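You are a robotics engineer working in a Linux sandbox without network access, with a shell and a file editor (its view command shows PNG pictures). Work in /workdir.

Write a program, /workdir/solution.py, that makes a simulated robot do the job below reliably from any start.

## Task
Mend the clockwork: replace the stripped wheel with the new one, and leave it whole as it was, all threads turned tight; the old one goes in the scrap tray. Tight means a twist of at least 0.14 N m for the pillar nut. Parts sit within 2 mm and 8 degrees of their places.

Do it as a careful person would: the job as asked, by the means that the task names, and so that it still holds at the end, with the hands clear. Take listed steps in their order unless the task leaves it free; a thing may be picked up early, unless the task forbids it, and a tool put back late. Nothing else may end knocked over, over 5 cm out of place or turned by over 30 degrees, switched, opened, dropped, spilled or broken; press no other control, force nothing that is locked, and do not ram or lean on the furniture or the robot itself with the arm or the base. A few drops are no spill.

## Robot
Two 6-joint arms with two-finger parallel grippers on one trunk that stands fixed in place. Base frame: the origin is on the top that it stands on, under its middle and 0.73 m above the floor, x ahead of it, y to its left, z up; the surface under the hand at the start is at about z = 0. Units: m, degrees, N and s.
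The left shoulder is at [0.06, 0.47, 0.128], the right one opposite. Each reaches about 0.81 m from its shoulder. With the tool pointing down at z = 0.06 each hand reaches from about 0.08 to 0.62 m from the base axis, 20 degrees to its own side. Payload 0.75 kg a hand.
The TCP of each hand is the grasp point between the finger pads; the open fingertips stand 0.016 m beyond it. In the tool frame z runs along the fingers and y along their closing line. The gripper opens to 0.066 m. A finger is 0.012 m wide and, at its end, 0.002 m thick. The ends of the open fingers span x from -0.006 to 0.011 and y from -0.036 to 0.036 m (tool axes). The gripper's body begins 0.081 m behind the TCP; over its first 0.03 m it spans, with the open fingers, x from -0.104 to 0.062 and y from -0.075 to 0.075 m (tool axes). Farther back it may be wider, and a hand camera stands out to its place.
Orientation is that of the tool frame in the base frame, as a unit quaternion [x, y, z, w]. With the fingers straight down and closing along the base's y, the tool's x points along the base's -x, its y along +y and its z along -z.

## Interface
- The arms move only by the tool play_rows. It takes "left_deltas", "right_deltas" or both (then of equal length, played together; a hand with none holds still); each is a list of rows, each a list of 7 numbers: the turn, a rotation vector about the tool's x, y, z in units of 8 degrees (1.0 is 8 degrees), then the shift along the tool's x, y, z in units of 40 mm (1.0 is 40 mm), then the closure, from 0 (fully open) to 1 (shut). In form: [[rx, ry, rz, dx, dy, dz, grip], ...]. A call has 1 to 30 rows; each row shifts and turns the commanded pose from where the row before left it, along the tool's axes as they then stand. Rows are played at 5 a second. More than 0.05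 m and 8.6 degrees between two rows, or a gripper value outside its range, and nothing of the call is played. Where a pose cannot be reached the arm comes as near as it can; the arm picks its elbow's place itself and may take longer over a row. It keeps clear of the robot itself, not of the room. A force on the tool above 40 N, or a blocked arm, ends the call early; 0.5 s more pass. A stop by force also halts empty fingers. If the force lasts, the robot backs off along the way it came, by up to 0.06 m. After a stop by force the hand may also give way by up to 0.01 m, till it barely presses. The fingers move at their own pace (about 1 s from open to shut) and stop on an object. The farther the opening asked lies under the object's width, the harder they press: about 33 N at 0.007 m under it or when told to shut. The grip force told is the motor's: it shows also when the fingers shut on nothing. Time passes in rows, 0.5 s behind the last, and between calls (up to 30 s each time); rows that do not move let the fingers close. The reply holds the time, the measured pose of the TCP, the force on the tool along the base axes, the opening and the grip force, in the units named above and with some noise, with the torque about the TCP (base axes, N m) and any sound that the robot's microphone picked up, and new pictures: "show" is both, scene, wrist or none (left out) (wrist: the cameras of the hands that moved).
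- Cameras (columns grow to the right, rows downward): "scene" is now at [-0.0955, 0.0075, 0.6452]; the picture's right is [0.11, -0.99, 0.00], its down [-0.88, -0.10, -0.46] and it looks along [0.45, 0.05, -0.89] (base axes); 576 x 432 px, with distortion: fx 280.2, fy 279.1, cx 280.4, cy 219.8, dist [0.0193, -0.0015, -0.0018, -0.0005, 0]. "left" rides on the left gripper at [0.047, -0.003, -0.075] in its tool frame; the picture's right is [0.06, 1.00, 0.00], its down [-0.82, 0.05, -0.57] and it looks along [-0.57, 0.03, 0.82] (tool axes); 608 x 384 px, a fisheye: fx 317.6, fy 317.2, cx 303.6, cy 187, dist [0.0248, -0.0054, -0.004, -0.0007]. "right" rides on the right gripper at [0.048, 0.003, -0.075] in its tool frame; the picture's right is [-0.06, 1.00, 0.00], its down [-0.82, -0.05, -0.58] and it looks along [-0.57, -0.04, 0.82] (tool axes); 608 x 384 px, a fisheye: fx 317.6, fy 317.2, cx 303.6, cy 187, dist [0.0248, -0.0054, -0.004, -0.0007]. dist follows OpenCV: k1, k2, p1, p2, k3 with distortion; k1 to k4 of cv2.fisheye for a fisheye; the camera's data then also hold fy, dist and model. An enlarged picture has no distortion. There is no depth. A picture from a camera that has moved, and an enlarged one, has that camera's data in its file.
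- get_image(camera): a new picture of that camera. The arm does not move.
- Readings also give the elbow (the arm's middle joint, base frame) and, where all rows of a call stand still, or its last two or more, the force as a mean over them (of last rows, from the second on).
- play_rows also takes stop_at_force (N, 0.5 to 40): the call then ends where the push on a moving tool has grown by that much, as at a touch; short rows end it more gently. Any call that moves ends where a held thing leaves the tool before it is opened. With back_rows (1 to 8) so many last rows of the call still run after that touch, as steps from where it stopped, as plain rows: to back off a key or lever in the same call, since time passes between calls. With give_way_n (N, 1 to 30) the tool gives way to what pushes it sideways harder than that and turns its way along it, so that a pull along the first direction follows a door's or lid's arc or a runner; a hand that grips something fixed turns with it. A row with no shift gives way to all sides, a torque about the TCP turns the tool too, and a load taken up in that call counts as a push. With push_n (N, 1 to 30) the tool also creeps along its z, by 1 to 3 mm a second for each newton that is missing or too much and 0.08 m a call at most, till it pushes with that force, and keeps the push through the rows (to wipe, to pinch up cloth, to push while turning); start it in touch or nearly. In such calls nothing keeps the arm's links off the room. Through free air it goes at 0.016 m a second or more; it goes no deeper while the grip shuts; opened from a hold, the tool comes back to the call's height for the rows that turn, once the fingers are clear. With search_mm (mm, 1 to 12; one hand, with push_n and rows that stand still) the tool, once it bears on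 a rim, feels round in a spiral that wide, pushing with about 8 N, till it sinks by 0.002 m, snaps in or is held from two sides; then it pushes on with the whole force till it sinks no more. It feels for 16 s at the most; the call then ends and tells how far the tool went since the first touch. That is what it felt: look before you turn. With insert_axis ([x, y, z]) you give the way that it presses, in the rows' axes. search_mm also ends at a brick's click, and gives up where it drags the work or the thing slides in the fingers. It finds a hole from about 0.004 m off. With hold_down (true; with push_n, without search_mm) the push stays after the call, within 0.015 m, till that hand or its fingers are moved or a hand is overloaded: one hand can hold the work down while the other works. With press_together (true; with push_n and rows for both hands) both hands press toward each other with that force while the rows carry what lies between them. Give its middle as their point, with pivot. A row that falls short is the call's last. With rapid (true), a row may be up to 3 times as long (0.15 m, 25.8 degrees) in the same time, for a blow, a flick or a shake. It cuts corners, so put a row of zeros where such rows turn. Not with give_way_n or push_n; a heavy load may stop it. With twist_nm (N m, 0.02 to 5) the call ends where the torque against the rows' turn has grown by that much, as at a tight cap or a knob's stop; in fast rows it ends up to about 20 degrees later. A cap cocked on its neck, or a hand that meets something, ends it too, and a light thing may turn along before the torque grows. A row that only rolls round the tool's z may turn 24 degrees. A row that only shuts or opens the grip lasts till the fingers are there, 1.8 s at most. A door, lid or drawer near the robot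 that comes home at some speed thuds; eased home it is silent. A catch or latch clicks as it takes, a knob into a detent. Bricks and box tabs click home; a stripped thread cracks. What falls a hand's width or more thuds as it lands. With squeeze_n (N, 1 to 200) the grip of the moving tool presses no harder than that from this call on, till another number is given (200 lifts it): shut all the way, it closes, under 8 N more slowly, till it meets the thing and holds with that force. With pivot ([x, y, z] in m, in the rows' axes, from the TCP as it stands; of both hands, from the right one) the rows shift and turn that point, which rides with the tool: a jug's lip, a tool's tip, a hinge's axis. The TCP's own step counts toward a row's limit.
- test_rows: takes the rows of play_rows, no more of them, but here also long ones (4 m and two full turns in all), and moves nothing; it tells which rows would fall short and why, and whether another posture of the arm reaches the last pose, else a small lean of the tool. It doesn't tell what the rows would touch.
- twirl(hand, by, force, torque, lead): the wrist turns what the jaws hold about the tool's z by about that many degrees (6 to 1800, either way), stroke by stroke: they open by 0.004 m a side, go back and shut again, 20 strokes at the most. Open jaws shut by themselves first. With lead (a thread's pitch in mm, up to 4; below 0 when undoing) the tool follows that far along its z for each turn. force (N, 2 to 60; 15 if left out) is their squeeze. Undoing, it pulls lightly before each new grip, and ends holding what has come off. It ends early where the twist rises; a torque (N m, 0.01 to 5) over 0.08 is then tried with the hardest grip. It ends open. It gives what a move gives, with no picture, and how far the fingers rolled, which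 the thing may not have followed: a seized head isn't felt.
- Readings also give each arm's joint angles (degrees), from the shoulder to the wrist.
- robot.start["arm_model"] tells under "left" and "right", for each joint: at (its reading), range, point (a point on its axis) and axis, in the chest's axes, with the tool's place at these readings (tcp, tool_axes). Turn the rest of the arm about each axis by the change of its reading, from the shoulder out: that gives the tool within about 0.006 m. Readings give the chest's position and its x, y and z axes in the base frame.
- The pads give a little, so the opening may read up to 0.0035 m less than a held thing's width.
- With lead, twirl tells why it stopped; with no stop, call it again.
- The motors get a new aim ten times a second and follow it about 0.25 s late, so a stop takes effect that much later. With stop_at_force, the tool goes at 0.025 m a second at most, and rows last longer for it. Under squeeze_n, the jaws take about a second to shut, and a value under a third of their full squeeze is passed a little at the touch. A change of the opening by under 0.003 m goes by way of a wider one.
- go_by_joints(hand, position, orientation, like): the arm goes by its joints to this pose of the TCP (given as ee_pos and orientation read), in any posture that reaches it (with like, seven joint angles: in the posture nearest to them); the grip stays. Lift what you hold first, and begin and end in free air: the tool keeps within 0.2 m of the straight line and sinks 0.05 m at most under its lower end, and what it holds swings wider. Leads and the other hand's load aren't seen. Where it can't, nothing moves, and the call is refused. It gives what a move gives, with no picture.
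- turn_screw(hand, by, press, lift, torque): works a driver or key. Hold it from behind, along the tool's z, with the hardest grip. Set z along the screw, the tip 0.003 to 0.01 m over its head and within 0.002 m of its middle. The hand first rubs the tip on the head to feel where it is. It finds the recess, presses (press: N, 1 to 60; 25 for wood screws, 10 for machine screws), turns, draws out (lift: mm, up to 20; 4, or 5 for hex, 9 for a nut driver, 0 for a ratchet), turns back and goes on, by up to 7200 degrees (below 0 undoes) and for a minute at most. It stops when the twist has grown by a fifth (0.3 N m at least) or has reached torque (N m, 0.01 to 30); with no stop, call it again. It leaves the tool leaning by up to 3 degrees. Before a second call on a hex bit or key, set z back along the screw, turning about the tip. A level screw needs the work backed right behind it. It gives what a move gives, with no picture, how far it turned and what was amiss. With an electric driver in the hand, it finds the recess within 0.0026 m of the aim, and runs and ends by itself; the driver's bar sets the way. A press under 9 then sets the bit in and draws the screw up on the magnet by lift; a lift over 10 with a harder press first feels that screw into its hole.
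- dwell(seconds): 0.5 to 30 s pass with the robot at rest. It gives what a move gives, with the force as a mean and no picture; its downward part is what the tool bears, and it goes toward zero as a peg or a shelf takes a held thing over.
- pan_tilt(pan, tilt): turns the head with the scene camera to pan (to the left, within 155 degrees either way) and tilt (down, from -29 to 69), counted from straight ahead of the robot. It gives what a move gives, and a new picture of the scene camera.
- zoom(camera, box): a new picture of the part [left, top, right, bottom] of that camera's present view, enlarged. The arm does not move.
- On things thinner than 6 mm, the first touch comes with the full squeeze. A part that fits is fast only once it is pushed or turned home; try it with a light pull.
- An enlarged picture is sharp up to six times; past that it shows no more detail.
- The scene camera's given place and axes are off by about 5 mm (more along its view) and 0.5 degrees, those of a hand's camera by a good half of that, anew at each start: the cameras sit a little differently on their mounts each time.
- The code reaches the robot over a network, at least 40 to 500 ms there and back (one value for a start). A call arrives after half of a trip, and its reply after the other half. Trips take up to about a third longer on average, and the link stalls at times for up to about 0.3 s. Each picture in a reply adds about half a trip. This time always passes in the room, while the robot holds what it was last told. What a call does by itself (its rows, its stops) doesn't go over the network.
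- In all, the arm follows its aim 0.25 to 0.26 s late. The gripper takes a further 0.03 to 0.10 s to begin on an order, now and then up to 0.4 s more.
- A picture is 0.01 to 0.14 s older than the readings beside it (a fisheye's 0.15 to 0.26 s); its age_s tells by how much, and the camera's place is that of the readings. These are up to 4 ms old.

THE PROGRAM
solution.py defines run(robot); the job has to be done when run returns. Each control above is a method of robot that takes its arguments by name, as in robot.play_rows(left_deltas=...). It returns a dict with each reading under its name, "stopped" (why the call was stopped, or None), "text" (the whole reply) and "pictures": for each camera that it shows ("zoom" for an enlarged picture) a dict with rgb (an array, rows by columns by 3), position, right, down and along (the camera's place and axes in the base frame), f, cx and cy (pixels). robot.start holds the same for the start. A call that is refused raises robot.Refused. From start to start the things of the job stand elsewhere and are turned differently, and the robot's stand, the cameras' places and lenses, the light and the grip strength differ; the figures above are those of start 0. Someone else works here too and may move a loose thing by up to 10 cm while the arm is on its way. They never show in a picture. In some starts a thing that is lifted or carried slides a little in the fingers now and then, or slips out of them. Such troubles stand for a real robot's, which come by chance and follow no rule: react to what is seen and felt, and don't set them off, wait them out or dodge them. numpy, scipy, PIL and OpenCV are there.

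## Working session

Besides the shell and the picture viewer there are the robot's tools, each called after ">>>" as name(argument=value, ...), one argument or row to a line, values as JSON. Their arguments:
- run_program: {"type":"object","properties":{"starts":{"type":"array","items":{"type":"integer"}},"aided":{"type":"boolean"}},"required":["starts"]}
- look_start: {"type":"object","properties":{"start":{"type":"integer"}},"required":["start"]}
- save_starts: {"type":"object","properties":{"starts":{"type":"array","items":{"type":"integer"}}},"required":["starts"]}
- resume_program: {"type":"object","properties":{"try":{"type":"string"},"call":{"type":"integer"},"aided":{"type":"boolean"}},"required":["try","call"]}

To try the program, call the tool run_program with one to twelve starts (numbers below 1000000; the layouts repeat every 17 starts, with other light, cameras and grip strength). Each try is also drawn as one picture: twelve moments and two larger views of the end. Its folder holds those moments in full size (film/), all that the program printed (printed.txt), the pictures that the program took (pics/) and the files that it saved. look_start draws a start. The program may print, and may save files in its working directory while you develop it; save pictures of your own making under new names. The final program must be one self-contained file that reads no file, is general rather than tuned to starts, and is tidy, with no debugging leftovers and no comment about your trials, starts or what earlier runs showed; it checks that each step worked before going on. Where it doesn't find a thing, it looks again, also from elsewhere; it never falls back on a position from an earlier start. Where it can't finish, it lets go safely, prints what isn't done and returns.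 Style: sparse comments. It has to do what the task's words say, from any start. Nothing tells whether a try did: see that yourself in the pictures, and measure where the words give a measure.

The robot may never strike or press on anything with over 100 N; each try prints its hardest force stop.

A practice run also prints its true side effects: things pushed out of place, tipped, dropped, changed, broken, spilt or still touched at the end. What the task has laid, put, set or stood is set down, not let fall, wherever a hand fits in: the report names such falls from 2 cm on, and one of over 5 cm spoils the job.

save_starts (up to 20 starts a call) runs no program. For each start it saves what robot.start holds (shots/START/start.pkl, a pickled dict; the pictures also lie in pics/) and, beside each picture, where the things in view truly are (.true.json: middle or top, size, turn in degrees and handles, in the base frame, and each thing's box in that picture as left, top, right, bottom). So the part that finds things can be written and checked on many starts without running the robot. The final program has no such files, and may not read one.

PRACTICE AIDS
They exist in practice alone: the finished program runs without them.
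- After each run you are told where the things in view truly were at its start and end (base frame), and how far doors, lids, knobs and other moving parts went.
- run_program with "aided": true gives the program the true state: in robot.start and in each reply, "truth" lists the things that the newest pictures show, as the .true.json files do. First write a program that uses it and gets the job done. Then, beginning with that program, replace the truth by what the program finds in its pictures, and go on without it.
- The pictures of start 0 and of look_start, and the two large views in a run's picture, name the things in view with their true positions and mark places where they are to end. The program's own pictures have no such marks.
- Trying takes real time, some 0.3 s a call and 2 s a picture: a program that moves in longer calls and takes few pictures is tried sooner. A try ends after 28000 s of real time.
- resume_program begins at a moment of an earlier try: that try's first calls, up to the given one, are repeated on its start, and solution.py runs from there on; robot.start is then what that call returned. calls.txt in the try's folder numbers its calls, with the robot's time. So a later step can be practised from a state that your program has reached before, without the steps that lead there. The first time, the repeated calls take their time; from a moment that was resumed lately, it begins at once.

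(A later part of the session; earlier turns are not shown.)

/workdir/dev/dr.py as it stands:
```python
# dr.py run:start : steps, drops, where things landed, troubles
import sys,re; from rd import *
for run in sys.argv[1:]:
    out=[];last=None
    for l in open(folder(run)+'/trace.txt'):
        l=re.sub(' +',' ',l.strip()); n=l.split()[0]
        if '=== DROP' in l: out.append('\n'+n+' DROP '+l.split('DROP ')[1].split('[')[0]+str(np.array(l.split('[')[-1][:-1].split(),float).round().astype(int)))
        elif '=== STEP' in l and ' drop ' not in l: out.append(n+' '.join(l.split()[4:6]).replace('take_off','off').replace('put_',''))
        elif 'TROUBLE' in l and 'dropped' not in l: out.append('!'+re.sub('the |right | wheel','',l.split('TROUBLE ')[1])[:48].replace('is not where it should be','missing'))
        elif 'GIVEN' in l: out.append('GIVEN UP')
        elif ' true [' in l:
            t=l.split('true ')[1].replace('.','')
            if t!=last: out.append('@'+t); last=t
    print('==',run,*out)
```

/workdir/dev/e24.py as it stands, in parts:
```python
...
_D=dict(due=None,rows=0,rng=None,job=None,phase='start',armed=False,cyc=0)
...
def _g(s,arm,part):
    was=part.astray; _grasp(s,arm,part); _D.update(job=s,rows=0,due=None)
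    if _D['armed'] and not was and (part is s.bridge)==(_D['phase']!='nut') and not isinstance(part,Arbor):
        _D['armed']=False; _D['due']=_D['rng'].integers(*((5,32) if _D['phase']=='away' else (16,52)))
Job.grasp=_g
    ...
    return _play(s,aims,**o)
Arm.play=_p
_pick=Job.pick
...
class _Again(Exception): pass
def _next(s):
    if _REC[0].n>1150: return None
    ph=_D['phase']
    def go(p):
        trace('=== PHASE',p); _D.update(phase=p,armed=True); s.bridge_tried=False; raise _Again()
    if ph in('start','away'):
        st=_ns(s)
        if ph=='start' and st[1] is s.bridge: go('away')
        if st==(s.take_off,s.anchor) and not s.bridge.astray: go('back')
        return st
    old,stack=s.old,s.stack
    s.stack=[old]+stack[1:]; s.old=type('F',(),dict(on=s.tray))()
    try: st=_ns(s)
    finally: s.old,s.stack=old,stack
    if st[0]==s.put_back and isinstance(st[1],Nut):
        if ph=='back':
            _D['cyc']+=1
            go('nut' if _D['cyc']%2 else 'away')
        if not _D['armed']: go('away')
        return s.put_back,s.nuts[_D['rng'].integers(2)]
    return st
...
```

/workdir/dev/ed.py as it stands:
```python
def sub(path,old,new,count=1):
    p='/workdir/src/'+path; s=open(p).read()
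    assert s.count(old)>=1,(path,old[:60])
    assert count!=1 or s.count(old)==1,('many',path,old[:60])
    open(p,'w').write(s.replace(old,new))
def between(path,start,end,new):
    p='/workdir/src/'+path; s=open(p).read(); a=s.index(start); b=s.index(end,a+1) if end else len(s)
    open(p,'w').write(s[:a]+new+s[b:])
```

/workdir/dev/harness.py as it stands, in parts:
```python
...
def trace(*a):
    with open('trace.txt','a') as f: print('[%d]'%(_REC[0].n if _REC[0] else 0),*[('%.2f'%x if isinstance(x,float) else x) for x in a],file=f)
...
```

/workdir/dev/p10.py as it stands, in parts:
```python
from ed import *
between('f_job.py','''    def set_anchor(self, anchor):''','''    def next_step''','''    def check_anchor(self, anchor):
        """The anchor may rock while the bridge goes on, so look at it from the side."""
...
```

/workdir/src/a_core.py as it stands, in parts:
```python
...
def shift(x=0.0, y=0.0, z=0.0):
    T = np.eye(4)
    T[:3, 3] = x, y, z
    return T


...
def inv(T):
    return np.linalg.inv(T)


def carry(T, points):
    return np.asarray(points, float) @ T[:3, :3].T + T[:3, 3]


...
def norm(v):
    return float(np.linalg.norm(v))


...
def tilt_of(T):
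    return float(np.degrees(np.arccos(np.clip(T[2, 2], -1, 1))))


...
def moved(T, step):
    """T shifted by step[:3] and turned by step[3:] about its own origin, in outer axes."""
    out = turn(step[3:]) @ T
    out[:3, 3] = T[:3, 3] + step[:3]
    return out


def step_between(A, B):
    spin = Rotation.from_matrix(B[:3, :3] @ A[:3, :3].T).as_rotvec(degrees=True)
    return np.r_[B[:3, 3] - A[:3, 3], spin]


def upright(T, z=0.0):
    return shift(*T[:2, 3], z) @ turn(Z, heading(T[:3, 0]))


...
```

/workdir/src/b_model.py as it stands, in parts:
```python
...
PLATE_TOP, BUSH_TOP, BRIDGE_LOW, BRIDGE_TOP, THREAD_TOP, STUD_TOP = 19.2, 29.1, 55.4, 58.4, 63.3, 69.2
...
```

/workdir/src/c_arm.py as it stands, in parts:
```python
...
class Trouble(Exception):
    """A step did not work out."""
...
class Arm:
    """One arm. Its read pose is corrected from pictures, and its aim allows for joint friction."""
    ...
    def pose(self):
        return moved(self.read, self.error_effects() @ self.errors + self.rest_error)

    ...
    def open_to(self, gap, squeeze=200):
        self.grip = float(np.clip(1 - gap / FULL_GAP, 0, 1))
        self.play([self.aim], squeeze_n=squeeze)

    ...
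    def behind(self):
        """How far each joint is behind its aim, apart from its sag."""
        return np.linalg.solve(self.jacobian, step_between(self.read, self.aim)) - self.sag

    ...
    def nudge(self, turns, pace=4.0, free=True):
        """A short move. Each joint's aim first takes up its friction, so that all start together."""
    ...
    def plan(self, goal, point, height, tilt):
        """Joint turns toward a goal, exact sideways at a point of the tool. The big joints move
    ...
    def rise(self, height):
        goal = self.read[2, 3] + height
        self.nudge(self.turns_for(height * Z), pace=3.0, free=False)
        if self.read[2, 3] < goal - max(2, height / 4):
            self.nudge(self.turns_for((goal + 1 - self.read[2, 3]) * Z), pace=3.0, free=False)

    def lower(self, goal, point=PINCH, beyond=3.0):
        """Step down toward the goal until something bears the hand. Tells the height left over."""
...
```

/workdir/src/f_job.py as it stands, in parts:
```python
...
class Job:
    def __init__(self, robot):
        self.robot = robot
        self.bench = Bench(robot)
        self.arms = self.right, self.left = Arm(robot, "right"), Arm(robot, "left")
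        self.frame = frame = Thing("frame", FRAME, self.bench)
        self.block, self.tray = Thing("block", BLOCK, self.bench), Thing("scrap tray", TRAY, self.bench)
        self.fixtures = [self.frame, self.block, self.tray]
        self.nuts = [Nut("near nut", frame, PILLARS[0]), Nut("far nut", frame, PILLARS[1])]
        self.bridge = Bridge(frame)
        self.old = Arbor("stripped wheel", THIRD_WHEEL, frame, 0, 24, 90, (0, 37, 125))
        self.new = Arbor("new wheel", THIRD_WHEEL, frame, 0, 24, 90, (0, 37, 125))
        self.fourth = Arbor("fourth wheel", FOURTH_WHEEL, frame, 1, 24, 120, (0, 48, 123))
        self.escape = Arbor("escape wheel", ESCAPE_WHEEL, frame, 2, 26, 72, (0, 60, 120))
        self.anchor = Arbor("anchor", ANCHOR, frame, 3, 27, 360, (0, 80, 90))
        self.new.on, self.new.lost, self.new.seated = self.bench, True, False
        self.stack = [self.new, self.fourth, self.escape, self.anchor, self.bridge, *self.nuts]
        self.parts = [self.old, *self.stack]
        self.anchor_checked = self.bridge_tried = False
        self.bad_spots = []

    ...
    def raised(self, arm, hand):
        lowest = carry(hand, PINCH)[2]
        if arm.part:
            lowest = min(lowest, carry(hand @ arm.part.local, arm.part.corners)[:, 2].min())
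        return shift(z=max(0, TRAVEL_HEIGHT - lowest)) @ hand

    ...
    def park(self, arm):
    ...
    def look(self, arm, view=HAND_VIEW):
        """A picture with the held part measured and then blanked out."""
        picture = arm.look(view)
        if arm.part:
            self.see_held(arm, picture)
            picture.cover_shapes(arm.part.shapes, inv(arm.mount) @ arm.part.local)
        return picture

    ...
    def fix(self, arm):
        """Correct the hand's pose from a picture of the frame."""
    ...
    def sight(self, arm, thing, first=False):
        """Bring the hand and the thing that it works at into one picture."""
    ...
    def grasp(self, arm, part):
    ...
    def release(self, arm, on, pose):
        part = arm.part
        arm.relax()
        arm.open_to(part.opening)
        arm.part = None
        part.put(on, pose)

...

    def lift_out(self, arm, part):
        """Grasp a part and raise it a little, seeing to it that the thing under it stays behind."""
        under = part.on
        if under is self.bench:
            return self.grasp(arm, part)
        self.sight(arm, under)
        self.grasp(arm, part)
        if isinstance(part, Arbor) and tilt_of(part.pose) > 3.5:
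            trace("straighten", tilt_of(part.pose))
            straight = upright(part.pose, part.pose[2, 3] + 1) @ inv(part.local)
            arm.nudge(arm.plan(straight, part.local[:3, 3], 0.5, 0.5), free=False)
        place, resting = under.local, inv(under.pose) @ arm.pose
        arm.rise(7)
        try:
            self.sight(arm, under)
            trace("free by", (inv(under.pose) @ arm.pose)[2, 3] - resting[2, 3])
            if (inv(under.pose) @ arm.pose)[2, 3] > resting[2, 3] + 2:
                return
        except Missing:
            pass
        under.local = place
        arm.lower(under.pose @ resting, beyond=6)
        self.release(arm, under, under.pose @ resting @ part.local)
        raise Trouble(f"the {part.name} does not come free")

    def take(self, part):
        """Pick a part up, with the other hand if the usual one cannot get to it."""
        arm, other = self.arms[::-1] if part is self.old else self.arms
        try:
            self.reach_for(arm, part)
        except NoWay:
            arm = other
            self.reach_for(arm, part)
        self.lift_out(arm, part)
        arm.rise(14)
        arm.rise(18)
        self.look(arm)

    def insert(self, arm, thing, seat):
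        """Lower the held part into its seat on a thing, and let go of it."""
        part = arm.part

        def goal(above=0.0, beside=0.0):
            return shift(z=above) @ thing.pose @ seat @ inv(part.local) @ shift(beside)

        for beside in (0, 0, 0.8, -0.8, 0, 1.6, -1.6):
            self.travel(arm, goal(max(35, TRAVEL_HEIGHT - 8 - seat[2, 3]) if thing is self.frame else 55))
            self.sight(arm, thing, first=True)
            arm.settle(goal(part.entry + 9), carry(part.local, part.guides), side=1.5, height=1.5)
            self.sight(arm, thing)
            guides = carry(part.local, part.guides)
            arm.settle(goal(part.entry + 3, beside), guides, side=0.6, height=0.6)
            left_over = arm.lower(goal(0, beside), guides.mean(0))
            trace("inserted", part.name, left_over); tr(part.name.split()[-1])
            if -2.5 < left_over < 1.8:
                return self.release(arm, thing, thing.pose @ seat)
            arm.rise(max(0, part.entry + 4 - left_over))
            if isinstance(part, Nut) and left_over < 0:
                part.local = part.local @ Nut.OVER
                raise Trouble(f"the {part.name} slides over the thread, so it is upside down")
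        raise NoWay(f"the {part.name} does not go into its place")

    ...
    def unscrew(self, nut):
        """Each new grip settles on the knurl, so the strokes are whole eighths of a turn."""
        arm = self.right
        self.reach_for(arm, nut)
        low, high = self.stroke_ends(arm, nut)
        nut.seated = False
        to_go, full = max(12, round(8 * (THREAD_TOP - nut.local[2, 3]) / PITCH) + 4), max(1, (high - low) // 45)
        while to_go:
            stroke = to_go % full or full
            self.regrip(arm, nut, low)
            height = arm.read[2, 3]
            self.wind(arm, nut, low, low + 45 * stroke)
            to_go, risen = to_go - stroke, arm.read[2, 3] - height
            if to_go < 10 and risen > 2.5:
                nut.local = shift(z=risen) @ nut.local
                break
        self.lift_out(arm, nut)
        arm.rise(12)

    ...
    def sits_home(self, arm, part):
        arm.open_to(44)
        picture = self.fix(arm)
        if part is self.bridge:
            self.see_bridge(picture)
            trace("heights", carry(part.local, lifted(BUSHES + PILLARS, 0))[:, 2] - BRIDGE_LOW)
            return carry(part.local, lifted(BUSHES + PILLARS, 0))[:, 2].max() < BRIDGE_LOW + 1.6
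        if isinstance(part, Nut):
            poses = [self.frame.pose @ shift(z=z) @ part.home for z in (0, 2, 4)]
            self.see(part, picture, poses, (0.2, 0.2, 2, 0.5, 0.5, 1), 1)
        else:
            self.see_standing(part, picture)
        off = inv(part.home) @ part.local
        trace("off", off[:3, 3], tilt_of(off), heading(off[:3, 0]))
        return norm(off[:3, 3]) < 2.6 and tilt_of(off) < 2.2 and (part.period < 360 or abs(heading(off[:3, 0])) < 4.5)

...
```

```bash
cd /workdir/dev; python3 - <<'E'
from ed import *
between('f_job.py','    def lift_out(','    def take(self','''    def comes_free(self, arm, under):
        """Raise the held part a little, and see whether the thing under it stays behind."""
        if arm.part is self.bridge:
            return self.slides_off(arm, self.bridge)
        height = (inv(under.pose) @ arm.pose)[2, 3]
        arm.rise(7)
        self.sight(arm, under)
        trace("free by", (inv(under.pose) @ arm.pose)[2, 3] - height)
        return (inv(under.pose) @ arm.pose)[2, 3] > height + 2

    def slides_off(self, arm, bridge):
        """A tilted bridge binds on its studs, so it is drawn up in short steps and levelled in each."""
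        unseen, step = arm.read[2, 3] - arm.pose[2, 3], 7
        low = carry(bridge.pose, bridge.guides)[:, 2].min()
        for _ in range(14):
            goal, before = self.frame.pose @ shift(z=low + step) @ inv(bridge.local), arm.read[2, 3]
            move = step_between(arm.pose, goal)
            arm.nudge(np.linalg.solve(arm.jacobian, move), pace=2.5, free=False)
            step = np.clip(4.5 + move[2] - (arm.read[2, 3] - before), 5, 10)
            self.fix(arm)
            low = carry(bridge.pose, bridge.guides)[:, 2].min()
            trace("slid", carry(bridge.pose, bridge.guides)[:, 2] - BRIDGE_LOW, step, bridge.lean, arm.read[2, 3] - arm.pose[2, 3] - unseen)
            if low > STUD_TOP + 1.5 or arm.read[2, 3] - arm.pose[2, 3] > unseen + 5 or abs(bridge.lean) > 40:
                break
        return low > STUD_TOP + 1.5

    def lift_out(self, arm, under):
        """Raise the held part from the thing that it is in. If it is stuck, let go of it there."""
        part = arm.part
        if isinstance(part, Arbor) and tilt_of(part.pose) > 3.5:
            trace("straighten", tilt_of(part.pose))
            straight = upright(part.pose, part.pose[2, 3] + 1) @ inv(part.local)
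            arm.nudge(arm.plan(straight, part.local[:3, 3], 0.5, 0.5), free=False)
        place, resting = under.local, inv(under.pose) @ arm.pose
        try:
            if self.comes_free(arm, under):
                return
        except Missing:
            pass
        under.local = place
        arm.lower(under.pose @ resting, beyond=6)
        self.release(arm, under, under.pose @ resting @ part.local if part is not self.bridge else under.pose @ part.home)
        raise Trouble(f"the {part.name} does not come free")

    def pick_up(self, arm, part):
        under = part.on
        if under is self.bench:
            return self.grasp(arm, part)
        self.sight(arm, under)
        self.grasp(arm, part)
        self.lift_out(arm, under)

''')
sub('f_job.py','''        place, resting = under.local, inv(under.pose) @ arm.pose
''','''        place, seat = under.local, inv(under.pose) @ part.pose
''')
sub('f_job.py','''        arm.lower(under.pose @ resting, beyond=6)
        self.release(arm, under, under.pose @ resting @ part.local if part is not self.bridge else under.pose @ part.home)
''','''        arm.lower(under.pose @ seat @ inv(part.local), beyond=6)
        self.release(arm, under, under.pose @ seat)
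''')
sub('f_job.py','self.lift_out(arm, part)\n        arm.rise(14)','self.pick_up(arm, part)\n        arm.rise(14)')
sub('f_job.py','self.lift_out(arm, part)\n        arm.rise(12)','self.pick_up(arm, nut)\n        arm.rise(12)') if False else None
sub('f_job.py','self.lift_out(arm, nut)','self.pick_up(arm, nut)')
sub('f_job.py','''            arm.rise(max(0, part.entry + 4 - left_over))
''','''            if part is self.bridge:
                self.lift_out(arm, thing)
            else:
                arm.rise(max(0, part.entry + 4 - left_over))
''')
sub('f_job.py','''        self.bridge_tried = False
        for part in reversed''','''        self.park(self.left)
        self.bridge_tried = False
        for part in reversed''')
s=open('e24.py').read()
s+='''_ct=Job.check_train
def check_train(s,b):
    stack=s.stack; s.stack=[s.old]+stack[1:]
    try: _ct(s,b)
    finally: s.stack=stack
Job.check_train=check_train
'''
s=s.replace("_D.update(phase=p,armed=True)","_D.update(phase=p,armed=p=='nut' or _D['rng'].random()<.5)").replace("((5,32) if _D['phase']=='away' else (16,52))","((30,46) if _D['phase']=='away' else (20,34))")
open('e24.py','w').write(s)
E
grep -h "inserted bridge" ../runs/02[3-8]*/trace.txt | awk '{printf "%s ",$4}'; echo; W=150 ./tr.sh 28 75 405 465 "TRUE|true|settle|test_rows" | head -60
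```

```text
-0.02 3.01 11.94 0.07 -0.74 -0.17 -0.12 -0.15 0.18 1.99 2.10 1.07 1.96 2.16 1.39 1.38 -0.33 0.24 -0.47 -0.24 0.48 0.35 -0.24 -0.77 -0.58 -0.39 -0.19 -0.25 -0.05 0.39 -0.35 -0.07 0.32 -0.19 -0.21 0.18 -0.21 3.38 -0.73 
[409] held bridge 0.80 [-1.02 0.46 -0.4 -0.05 -0.03 -1.97] 0.80 [-1.02 0.46 -0.41 -0.11 -0.04 -1.97] 24.40
[410] easiest 0 [179.46 60.2 71.47] 89.13 0.13 68.40
[411] glide [180.85 56.86 107.38] 88.42 [0.14 -0.26 0.4 -0.22 -0.08 0.61] [1. 1. -1. -1. 1. 1.]
[412] held bridge 0.59 [0.01 0.03 -0.05 -0.06 -0.12 -0.04] 0.59 [0.01 0.03 -0.04 -0.16 -0.05 -0.04] 24.40
[412] fix 0.75 [0.54 0.43 0.22 -0.11 0.21 -0.05]
[412] settle [-1.85 2.66 -13. -0.39 0.79 0.72] 3.37 [-0.09 -0.75 0.78 -0.48 -0.05 0.41] -2.70
[413] settle [-1.58 -0.36 -3.13 -0.3 0.53 -0.08] 1.67 [-0.09 -0.73 0.78 -0.33 -0. 0.39] 1.20
[414] settle [-1.12 0.48 0.01 0.26 0.27 0.17] 1.30 [-0.09 -0.74 0.78 -0.26 -0.04 0.35] -0.30
[415] held bridge 0.58 [-0.04 -0.03 0.01 -0.05 -0.18 0.04] 0.58 [-0.04 -0.03 0.01 -0.11 -0.19 0.04] 24.40
[415] fix 0.70 [-0.21 -0.3 -0.24 0.01 -0.05 0. ]
[415] settle [-0.93 0.73 -5.61 0.07 0.28 0.2 ] 1.26 [-0.09 -0.74 0.78 -0.26 -0.04 0.35] -0.30
[416] settle [-0.53 -0.93 -4.61 -0.34 0.22 0.02] 1.09 [-0.09 -0.74 1.02 -0.21 -0.27 0.3 ] 2.70
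[417] settle [-0.22 -0.28 -2.77 -0.25 0.12 0. ] 0.36 [-0.09 -0.74 1.15 -0.2 -0.4 0.29] 1.50
[418] settle [0.3 1.06 2.44 0.38 -0.06 -0.02] 1.11 [-0.09 -0.78 1.15 -0.21 -0.4 0.29] -1.80
[419] settle [-0.14 -0.59 3.34 -0.09 -0.04 -0.04] 0.62 [-0.09 -0.87 1.15 -0.21 -0.29 0.29] -0.80
[420] settle [0.51 1.47 2.6 0.29 0.04 0.29] 1.70 [-0.09 -0.91 1.15 -0.19 -0.3 0.18] -1.30
[421] settle [0.46 1.84 1.39 0.3 0.02 -0.02] 1.90 [-0.09 -0.91 1. -0.19 -0.29 0.19] -2.30
[422] settle [0.11 1.26 1.08 0.07 -0.05 -0.02] 1.27 [-0.09 -0.91 0.89 -0.2 -0.27 0.19] -2.60
[423] settle [-0.07 0.21 1.04 -0.09 -0.04 -0.03] 0.22 [-0.09 -0.91 0.89 -0.2 -0.27 0.19] -2.10
[424] settle [-0.07 0.11 0.84 -0.09 -0.04 -0.03] 0.13 [-0.09 -0.91 0.85 -0.19 -0.23 0.2 ] -2.80
[425] settle [-0.08 -0.02 0.7 -0.18 0.04 -0.02] 0.10 [-0.09 -0.91 0.78 -0.19 -0.15 0.2 ] -3.30
[426] lower [0.47 0.28 -12.71 -0.18 0.03 0.09] 2.50 3.39 -0.60
[427] lower [0.06 -0.44 -12.13 -0.41 -0.04 -0.07] 2.50 0.57 1.80
[428] lower [-0.03 -0.2 -11.03 -0.32 0.03 -0.5 ] 3.50 1.10 2.40
[429] lower [-0.35 -0.33 -10.5 -0.4 0.11 -0.51] 2.50 0.53 3.20
[430] lower [-0.2 -0.2 -9.64 -0.32 0.19 -0.59] 3.50 0.87 1.60
[431] lower [-0.3 -0.25 -8.3 -0.47 0.19 -0.6 ] 2.50 1.34 3.10
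[432] lower [-0.54 -0.33 -7.06 -0.48 0.35 -0.62] 2.50 1.24 3.00
[433] lower [-0.4 -0.31 -6.72 -0.39 0.43 -0.72] 2.50 0.34 3.30
[434] lower [-0.62 -0.32 -5.47 -0.48 0.51 -0.73] 3.50 1.25 4.20
[435] lower [-0.42 -0. -3.78 -0.48 0.5 -0.75] 2.50 1.70 1.80
[436] lower [-0.31 -0.2 -3.38 -0.48 0.51 -0.75] 2.50 0.40 3.50
[436] inserted bridge 3.38
[436] TRUE train bridge [163. 26. 61.] [58. 63.] -90.00 1
[436] TRUE bridge rest [55. 163. 7.] [0. 14.] -121.00 0
[439] glide [178.66 58.65 103.56] 89.77 [-0.23 -0.88 0.12 0.06 0.03 0.88] [1. 1. -1. -1. 1. -1.]
[440] held bridge 0.48 [-0.21 -0.39 -0.51 0.04 -1.7 1.05] 0.58 [-0.27 -0.31 -1.23 -0.03 -3.44 0.92] 24.40
[440] fix 0.71 [0.05 0.44 0.13 -0.05 0.02 -0.03]
[440] settle [0.73 0.98 -8.42 -2.91 0.19 0.29] 1.37 [-0.09 -0.9 0.54 -0.1 -0.08 0.43] -3.60
[441] settle [0.51 0.26 -2.62 -0.24 -0.27 0.13] 0.66 [-0.09 -0.81 0.46 -0.11 -0.04 0.45] -2.50
[442] settle [-0.08 -0.15 0.22 0.08 -0.28 0.12] 0.24 [-0.09 -0.89 0.49 -0.12 -0.14 0.43] -2.50
[443] held bridge 0.56 [0.01 -0.02 -0.08 -0. -0.09 -0.01] 0.56 [0.01 -0.02 -0.09 0. -0.12 -0.01] 24.40
[443] fix 0.66 [-0.07 -0.19 -0.07 0.04 0.01 0.11]
[443] settle [-0.08 0.06 -5.71 -0.05 -0.29 -0. ] 0.10 [-0.09 -0.89 0.49 -0.12 -0.14 0.43] -2.50
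[444] settle [-0.48 -2.23 -4.32 -0.69 -0.12 -0.04] 2.30 [-0.09 -0.89 0.71 -0.1 -0.2 0.41] 2.40
[445] settle [-0.32 -1.37 1.01 -0.54 -0.12 0.14] 1.47 [-0.09 -0.89 0.68 -0.1 -0.05 0.36] 1.30
[446] settle [-0.19 0.66 -1.09 -0.06 -0.13 0.1 ] 0.71 [-0.09 -0.89 0.68 -0.1 -0.11 0.34] -3.30
[447] settle [0.39 -0.55 -0.75 -0.38 -0.29 -0.15] 0.70 [-0.09 -0.86 0.68 -0.13 -0.08 0.39] -0.40
[448] settle [0.08 -0.17 -0.57 -0.21 -0.29 0.1 ] 0.20 [-0.09 -0.85 0.68 -0.17 -0.09 0.38] 0.70
[449] lower [-0.69 -0.6 -16.6 -0.29 -0.05 0.08] 2.50 0.77 1.90
[450] lower [0.24 -0.61 -15.06 -0.38 -0.12 0.07] 2.50 1.54 -0.90
[451] lower [0.24 -0.93 -13.29 -0.54 -0.13 0.04] 2.50 1.76 1.40
[452] lower [0.23 -0.82 -12.99 -0.54 -0.13 0.03] 2.50 0.30 1.10
[453] lower [0.14 -0.82 -12.99 -0.54 -0.13 0.03] 3.50 0.00 1.70
[454] lower [-0.13 -0.69 -9.57 -0.61 -0.06 -0.1 ] 4.50 3.42 2.40
[455] lower [-0.37 -0.39 -6.87 -0.62 -0.05 0.02] 2.50 2.70 0.50
[456] lower [-0.08 -0.06 -3.47 -0.62 -0.05 -0.01] 2.50 3.40 1.50
[457] lower [-0.31 0.05 -0.53 -0.7 0.02 -0.06] 2.50 2.95 2.40
[458] lower [-0.41 -0.26 0.59 -0.77 -0.06 -0.14] 2.50 1.11 6.00
[459] lower [-0.42 -0.38 0.73 -0.79 0.11 -0.07] 2.50 0.14 6.60
```

```bash
cd /workdir/dev; python3 - <<'E'
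from ed import *
sub('f_job.py','''        arm.rise(18)
        self.look(arm)''','''        arm.rise(min(18, (self.raised(arm, arm.pose) - arm.pose)[2, 3]))
        self.look(arm)''')
s=open('e24.py').read()
a,b=s.index("        _D['armed']=False; _D['due']"),s.index("Arm.play=_p")
s=s[:a]+'''        _D['armed']=False; _D['due']=_D['rng'].uniform(1.8,10)**2
Job.grasp=_g
_play=Arm.play
def _p(s,aims,**o):
    if s.part and _D['due'] is not None and o.get('rapid'):
        part=s.part; j=_D['job']; home=carry(j.frame.pose@part.home,part.middle)
        off=part.at-carry(s.aim@part.local,part.middle)
        far=lambda T:norm((carry(T@part.local,part.middle)+off-home)[:2])>_D['due']
        A=[s.aim]+list(aims); k=next((k for k in range(1,len(A)) if far(A[k])!=far(A[0])),len(A)-1)
        mids=[moved(A[k-1],step_between(A[k-1],A[k])*t) for t in np.linspace(.1,1,10)]
        _play(s,A[1:k]+[next((T for T in mids if far(T)!=far(A[0])),mids[-1])],**o)
        _D['due']=None
        trace('=== DROP',part.name,part.at,carry(inv(_D['job'].frame.pose),part.at))
        s.open_to(s.gap+9); s.open_to(0)
        raise Trouble('dropped')
    return _play(s,aims,**o)
'''+s[b:]
s=s.replace("armed=p=='nut' or _D['rng'].random()<.5","armed=True").replace("go('nut' if _D['cyc']%2 else 'away')","go('nut')")
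open('e24.py','w').write(s)
E
./mk.sh e24; python3 replay.py 28:68 205; tail -8 /tmp/rp/trace.txt | cut -c1-200; python3 final.py /tmp/f.py
```

```text
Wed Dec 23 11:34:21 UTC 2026
[195]    settle [  0.17  -0.84 -16.18  -0.34   0.31  -0.07] 0.86 [-0.33 -1.23 -0.07  0.06 -0.25 -0.48] 0.70
[196]    settle [-0.72 -0.06 -3.11 -0.02  0.45 -0.14] 0.72 [-0.33 -1.23 -0.11  0.11 -0.17 -0.46] 1.10
[197]    settle [ 0.06  0.38  0.63  0.46  0.12 -0.07] 0.39 [-0.33 -1.27 -0.11  0.11 -0.22 -0.44] 1.10
[198] fix 0.64 [-0.03 -0.08 -0.25 -0.03 -0.08 -0.02]
[199] closed bridge 24.10
[201] held bridge 0.52 [-0.22 -0.15  0.16 -0.03  0.23 -0.27] 0.52 [-0.24 -0.17  0.2  -0.04  0.21 -0.25] 24.10
[201] fix 0.65 [ 0.45  0.05  0.01 -0.04  0.27  0.21]
[201] slid [5.57 6.37] 5.77 -0.43 0.06
unused ['_', 'run']
undefined ['Rotation', 'cv2', 'new_trouble', 'np', 'product']
self attrs undefined []
long [] 1957
```

>>> run_program(
  starts=[75,80,73,78],
  aided=true,
)

```text
start 75: the program ran to its end; ended at 1608 s after 973 calls; force stops 0; side effects: none; picture: runs/029_start75/film.png
truly, at the start (base frame, m): new wheel middle [0.167, -0.152, 0.021], turned -49.0 degrees; fourth wheel middle [0.18, 0.044, 0.04], turned -90.0 degrees; escape wheel middle [0.172, 0.026, 0.04], turned -90.0 degrees; blue anchor middle [0.173, 0.011, 0.04], turned -90.0 degrees; train bridge middle [0.163, 0.026, 0.057], turned -90.0 degrees; pillar nut middle [0.145, 0.063, 0.063], turned -90.0 degrees; pillar nut middle [0.179, -0.011, 0.063], turned -90.0 degrees; stripped wheel middle [0.171, 0.065, 0.04], turned -90.0 degrees; scrap tray top [0.076, 0.292, 0.004], turned -98.0 degrees; brass frame middle [0.171, 0.065, 0.043], turned -90.0 degrees; leaflet middle [0.335,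 0.347, 0.133], turned -88.0 degrees; scrap tray middle [0.076, 0.292, 0.011], turned -98.0 degrees; bridge rest middle [0.055, 0.163, 0.007], turned -121.0 degrees; arbor block middle [0.031, -0.171, 0.009], turned -85.0 degrees
truly, at the end (base frame, m): new wheel middle [0.167, -0.152, 0.021], turned -49.0 degrees; fourth wheel middle [0.181, 0.044, 0.04], turned -94.0 degrees; escape wheel middle [0.143, -0.061, 0.011], turned 64.0 degrees; blue anchor middle [0.239, -0.157, 0.006], turned -127.0 degrees; train bridge middle [0.307, -0.102, 0.002], turned -30.0 degrees; pillar nut middle [0.265, -0.033, 0.005], turned -23.0 degrees; pillar nut middle [0.224, -0.082, 0.005], turned -24.0 degrees; stripped wheel middle [0.171, 0.065, 0.04], turned -90.0 degrees; scrap tray top [0.076, 0.292, 0.004], turned -98.0 degrees; scrap tray middle [0.076, 0.292, 0.011], turned -98.0 degrees; leaflet middle [0.335, 0.347, 0.133], turned -88.0 degrees; bridge rest middle [0.055, 0.163, 0.007], turned -121.0 degrees; arbor block middle [0.031, -0.179, 0.009], turned -89.0 degrees; brass frame middle [0.171, 0.065, 0.043], turned -90.0 degrees
Giving up: something is in the way of the right hand
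Not done: the new wheel is not fitted; the escape wheel is not fitted; the anchor is not fitted; the bridge is not fitted; the near nut is not fitted; the far nut is not fitted; the stripped wheel is not in the scrap tray

start 80: the program ran to its end; ended at 1984 s after 1170 calls; force stops 0; side effects: none; picture: runs/029_start80/film.png
truly, at the start (base frame, m): new wheel middle [0.084, -0.022, 0.021], turned -6.0 degrees; fourth wheel middle [0.18, 0.044, 0.04], turned -90.0 degrees; escape wheel middle [0.172, 0.026, 0.04], turned -90.0 degrees; blue anchor middle [0.173, 0.011, 0.04], turned -90.0 degrees; train bridge middle [0.163, 0.026, 0.057], turned -90.0 degrees; pillar nut middle [0.145, 0.063, 0.063], turned -90.0 degrees; pillar nut middle [0.179, -0.011, 0.063], turned -90.0 degrees; stripped wheel middle [0.171, 0.065, 0.04], turned -90.0 degrees; scrap tray top [0.062, 0.27, 0.004], turned -63.0 degrees; leaflet middle [0.327, 0.407, 0.133], turned -87.0 degrees; bridge rest middle [0.173, 0.25, 0.007], turned -95.0 degrees; scrap tray middle [0.062, 0.27, 0.011], turned -63.0 degrees; brass frame middle [0.171, 0.065, 0.043], turned -90.0 degrees
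truly, at the end (base frame, m): new wheel middle [0.084, -0.022, 0.021], turned -6.0 degrees; fourth wheel middle [0.18, 0.044, 0.04], turned -85.0 degrees; escape wheel middle [0.172, 0.026, 0.04], turned -42.0 degrees; blue anchor middle [0.173, 0.012, 0.04], turned -101.0 degrees; train bridge middle [0.291, -0.375, 0.002], turned -179.0 degrees; pillar nut middle [0.267, -0.065, 0.005], turned -99.0 degrees; pillar nut middle [0.337, -0.208, 0.005], turned 110.0 degrees; stripped wheel middle [0.171, 0.065, 0.04], turned -90.0 degrees; scrap tray top [0.062, 0.27, 0.004], turned -63.0 degrees; scrap tray middle [0.062, 0.27, 0.011], turned -63.0 degrees; bridge rest middle [0.173, 0.25, 0.007], turned -95.0 degrees; leaflet middle [0.327, 0.407, 0.133], turned -87.0 degrees; arbor block middle [0.082, -0.205, 0.009], turned -61.0 degrees; brass frame middle [0.171, 0.065, 0.043], turned -90.0 degrees
Not done: the new wheel is not fitted; the bridge is not fitted; the near nut is not fitted; the far nut is not fitted; the stripped wheel is not in the scrap tray

start 73: the program ran to its end; ended at 1946 s after 1078 calls; force stops 2, the hardest at 52 N; side effects: none; picture: runs/029_start73/film.png
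truly, at the start (base frame, m): new wheel middle [0.052, -0.176, 0.021], turned 77.0 degrees; fourth wheel middle [0.18, -0.056, 0.04], turned -90.0 degrees; escape wheel middle [0.172, -0.074, 0.04], turned -90.0 degrees; blue anchor middle [0.173, -0.089, 0.04], turned -90.0 degrees; train bridge middle [0.163, -0.074, 0.057], turned -90.0 degrees; pillar nut middle [0.145, -0.037, 0.063], turned -90.0 degrees; pillar nut middle [0.179, -0.111, 0.063], turned -90.0 degrees; stripped wheel middle [0.171, -0.035, 0.04], turned -90.0 degrees; scrap tray top [0.05, 0.258, 0.004], turned -54.0 degrees; arbor block middle [0.179, -0.313, 0.009], turned -114.0 degrees; brass frame middle [0.171, -0.035, 0.043], turned -90.0 degrees; leaflet middle [0.311, 0.332, 0.133], turned -89.0 degrees; bridge rest middle [0.078, 0.099, 0.007], turned -72.0 degrees; scrap tray middle [0.05, 0.258, 0.011], turned -54.0 degrees
truly, at the end (base frame, m): new wheel middle [0.052, -0.176, 0.021], turned 77.0 degrees; fourth wheel middle [0.18, -0.056, 0.04], turned -91.0 degrees; escape wheel middle [0.171, -0.074, 0.04], turned -88.0 degrees; blue anchor middle [0.173, -0.089, 0.04], turned -88.0 degrees; train bridge middle [0.198, -0.171, 0.012], turned -62.0 degrees; pillar nut middle [0.267, -0.15, 0.005], turned 8.0 degrees; pillar nut middle [0.219, -0.193, 0.005], turned 38.0 degrees; stripped wheel middle [0.17, -0.036, 0.04], turned -91.0 degrees; scrap tray top [0.05, 0.258, 0.004], turned -54.0 degrees; leaflet middle [0.311, 0.332, 0.133], turned -89.0 degrees; arbor block middle [0.179, -0.313, 0.009], turned -114.0 degrees; scrap tray middle [0.05, 0.258, 0.011], turned -54.0 degrees; bridge rest middle [0.078, 0.099, 0.007], turned -72.0 degrees; brass frame middle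 [0.171, -0.035, 0.043], turned -90.0 degrees
Giving up: something is in the way of the right hand
Not done: the new wheel is not fitted; the bridge is not fitted; the near nut is not fitted; the far nut is not fitted; the stripped wheel is not in the scrap tray

start 78: the program ran to its end; ended at 861 s after 611 calls; force stops 0; side effects: none; picture: runs/029_start78/film.png
truly, at the start (base frame, m): new wheel middle [0.275, -0.15, 0.021], turned -88.0 degrees; fourth wheel middle [0.13, -0.006, 0.04], turned -90.0 degrees; escape wheel middle [0.122, -0.024, 0.04], turned -90.0 degrees; blue anchor middle [0.123, -0.039, 0.04], turned -90.0 degrees; train bridge middle [0.113, -0.024, 0.057], turned -90.0 degrees; pillar nut middle [0.095, 0.013, 0.063], turned -90.0 degrees; pillar nut middle [0.129, -0.061, 0.063], turned -90.0 degrees; stripped wheel middle [0.121, 0.015, 0.04], turned -90.0 degrees; scrap tray top [0.011, 0.215, 0.004], turned -65.0 degrees; leaflet middle [0.294, 0.234, 0.133], turned -88.0 degrees; brass frame middle [0.121, 0.015, 0.043], turned -90.0 degrees; bridge rest middle [0.126, 0.199, 0.007], turned -109.0 degrees; arbor block middle [-0.034, -0.247, 0.009], turned -88.0 degrees; scrap tray middle [0.011, 0.215, 0.011], turned -65.0 degrees
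truly, at the end (base frame, m): new wheel middle [0.275, -0.15, 0.021], turned -88.0 degrees; fourth wheel middle [0.131, -0.006, 0.04], turned -90.0 degrees; escape wheel middle [0.122, -0.024, 0.04], turned -93.0 degrees; blue anchor middle [0.124, -0.038, 0.04], turned -98.0 degrees; train bridge middle [0.056, -0.096, 0.004], turned -79.0 degrees; pillar nut middle [0.214, -0.102, 0.005], turned 68.0 degrees; pillar nut middle [0.164, -0.14, 0.005], turned -23.0 degrees; stripped wheel middle [0.121, 0.014, 0.04], turned -90.0 degrees; scrap tray top [0.011, 0.215, 0.004], turned -65.0 degrees; leaflet middle [0.294, 0.234, 0.133], turned -88.0 degrees; bridge rest middle [0.126, 0.199, 0.007], turned -109.0 degrees; arbor block middle [-0.034, -0.247, 0.009], turned -88.0 degrees; scrap tray middle [0.011, 0.215, 0.011], turned -65.0 degrees; brass frame middle [0.121, 0.015, 0.043], turned -90.0 degrees
Giving up: something is in the way of the right hand
Not done: the new wheel is not fitted; the bridge is not fitted; the near nut is not fitted; the far nut is not fitted; the stripped wheel is not in the scrap tray
```

```bash
cd /workdir/dev; python3 dr.py 29:75 29:80 29:73 29:78 | sed 's/something is in way of hand/INWAY/g' | cut -c1-700; for s in 75 80 73 78; do grep -h "slid" ../runs/029_start$s/trace.txt | head -9 | cut -c1-60 | tr '\n' '|'; echo; done
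```

```text
== 29:75 @[ 167 -152 21] 0 [17]off far [97]away far [112]off near [193]away near [208]off bridge !arm is at end of its reach 
[239] DROP bridge [ -22 -123  137] @[157 -60 13] 14 [249]take bridge [273]away bridge @[ 267 -162 2] 0 [291]back bridge 
[314] DROP bridge [ -5 -66  88] @[162 3 59] 30 [326]take bridge [350]away bridge @[ 307 -102 2] 0 [368]check_train bridge [380]off anchor [400]away anchor @[ 135 -101 6] 64 [552]take anchor !anchor missing @[ 135 -101 7] 90 [601]take anchor [629]away anchor @[ 302 -373 6] 64 [649]take anchor [672]away anchor !INWAY [692]away anchor !INWAY [712]away anchor !INWAY [732]away anchor !INWAY [752]away anchor !INWAY [772]away anchor !INWAY [792]away anchor !INWAY [812]away anchor !INWAY [832]away anchor !INWAY [852]away anchor !INWAY [872]away anchor !INWAY [892]away anchor !INWAY [912]away anchor !INWAY [932]away anchor !INWAY @[ 239 -157 6] 64
== 29:80 @[ 84 -22 21] 0 [14]off far [88]away far [103]off near [187]away near [203]off bridge [229]away bridge 
[231] DROP bridge [  9 -77  85] @[244 3 3] 173 [241]take bridge [269]away bridge @[ 247 -155 2] 180 [291]take bridge [315]away bridge @[ 288 -226 2] 180 [336]take bridge [358]away bridge @[ 280 -327 2] 0 [376]back bridge 
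[397] DROP bridge [  3 -62  86] @[183 4 44] 26 [409]take bridge [437]away bridge [451]check_train bridge [463]back bridge [526]back far 
[548] DROP far nut [ 13 -88 101] @[190 -57 9] 90 [561]take far !INWAY [591]take far [612]away far @[ 337 -208 5] 180 [631]off bridge [662]away bridge 
[664] DROP bridge [ -9 -67  88] @[136 -2 21] 0 [674]take bridge [698]away bridge [712]back bridge 
[733] DROP bridge [ -4 -38  88] @[211 36 19] 29 [744]take bridge [769]away bridge !stopped in row 9 (hand): held thing left tool; c @[253 -8 12] 166 [779]take bridge !bridge missing @[256 -6 12] 167 [811]take bridge !bridge missing [844]take bridge !bridge missing @[257 -4 12] 167 [877]take bridge !bridge missing [909]take bridge !bridge missing @[268 3 2] 180 [940]take bridge [965]away bridge @[ 259 -212 2] 180 [984]take bridge !bridge missing @[ 264 -213 2] 180 [1036]take bridge [1059]away bridge @[ 229 -285 2] 180 [1077]take bridge !bridge missing @[ 234 -286 2] 180 [1125]take bridge [1150]away bridge @[ 291 -375 2] 180
== 29:73 @[ 52 -176 21] 0 [16]off far [88]away far [104]off near [186]away near [203]off bridge [230]away bridge 
[232] DROP bridge [  48 -102   89] @[ 220 -131 13] 27 [242]take bridge !bridge missing [272]take bridge !bridge missing [303]take bridge !bridge missing [333]take bridge !bridge missing [362]take bridge [383]away bridge @[ 340 -296 2] 0 [404]back bridge 
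[426] DROP bridge [ 30 -84  89] @[ 237 -123 4] 7 [436]check_train bridge [448]back bridge !bridge does not sit in its place [556]off bridge [584]away bridge [599]check_train bridge [611]back anchor [652]back bridge [696]back near 
[717] DROP near nut [ -2 -16 103] @[169 -51 63] 1 [729]take near [750]away near [767]off bridge [794]away bridge 
[796] DROP bridge [  58 -111   90] @[ 198 -170 12] 157 [806]take bridge !INWAY [824]take bridge !INWAY [842]take bridge !INWAY [860]take bridge !INWAY [878]take bridge !INWAY [896]take bridge !INWAY [915]take bridge !INWAY [933]take bridge !INWAY [951]take bridge !INWAY [969]take bridge !stopped in row 6 (hand): force on tool passed it [987]take bridge !INWAY @[ 198 -171 12] 157 [1013]take bridge !INWAY [1031]take bridge !INWAY [1049]take bridge !stopped in row 6 (hand): force on tool passed it [1067]take bridge !INWAY
== 29:78 @[ 275 -150 21] 0 [18]off far [95]away far [109]off near [219]away near [236]off bridge [265]away bridge 
[267] DROP bridge [-12 -63  86] @[ 97 -75 21] 0 [277]take bridge [299]away bridge !stopped in row 9 (hand): held thing left tool; c @[ 56 -96 4] 6 [309]back bridge !INWAY [325]back bridge !INWAY [340]back bridge !INWAY [359]back bridge !INWAY [374]back bridge !INWAY [392]back bridge !INWAY [409]back bridge !INWAY [427]back bridge !INWAY [448]back bridge !INWAY [467]back bridge !INWAY [487]back bridge !INWAY [507]back bridge !something is in way of left hand [544]back bridge !INWAY [560]back bridge !INWAY [578]back bridge !INWAY [599]back bridge !INWAY
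[224] slid [4.2  4.08] 6.40 -0.34 0.67|[226] slid [6.08 5.37] 9.24 -1.10 0.65|[228] slid [14.88  9.99] 5.82 -4.65 0.49|[230] slid [14.45 10.2 ] 7.20 -8.26 0.13|[232] slid [16.11 10.83] 7.19 -12.59 0.02|[234] slid [17.49 10.75] 6.79 -17.99 -0.22|[236] slid [14.  11.3] 8.14 -19.79 0.53|
[218] slid [5.24 5.85] 5.86 0.27 0.05|[220] slid [5.21 6.12] 10.00 0.32 0.04|[222] slid [10.09 10.83] 9.62 0.36 -0.01|[224] slid [14.46 15.38] 9.61 0.48 0.08|[226] slid [19.7 20.9] 8.73 0.43 -0.06|[504] slid [18.2 20. ] 5.20 1.06 -0.29|[649] slid [7.89 0.02] 9.69 -6.74 -0.11|[651] slid [6.6  6.97] 7.92 -6.70 -0.06|[653] slid [10.94 11.84] 8.25 -6.47 0.10|
[219] slid [2.02 2.77] 8.66 -0.15 0.46|[221] slid [6.62 7.05] 8.55 -0.12 0.38|[223] slid [12.41 12.52] 7.21 -0.22 0.38|[225] slid [15.48 16.27] 8.53 -0.13 0.34|[491] slid [ 5.81 12.89] 6.11 26.21 0.02|[493] slid [11.07 11.22] 5.00 26.24 0.38|[495] slid [14.   14.19] 6.68 26.20 0.28|[497] slid [18.86 19.32] 6.41 26.24 0.14|[520] slid [ 5.05 12.39] 6.09 32.16 0.05|
[253] slid [4.35 5.1 ] 6.67 0.13 0.50|[255] slid [5.86 6.4 ] 9.95 0.19 0.18|[257] slid [ 9.67 10.41] 10.00 0.20 0.52|[259] slid [15.09 15.94] 9.02 0.23 0.47|[261] slid [19.08 20.32] 9.30 0.26 0.39|
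```

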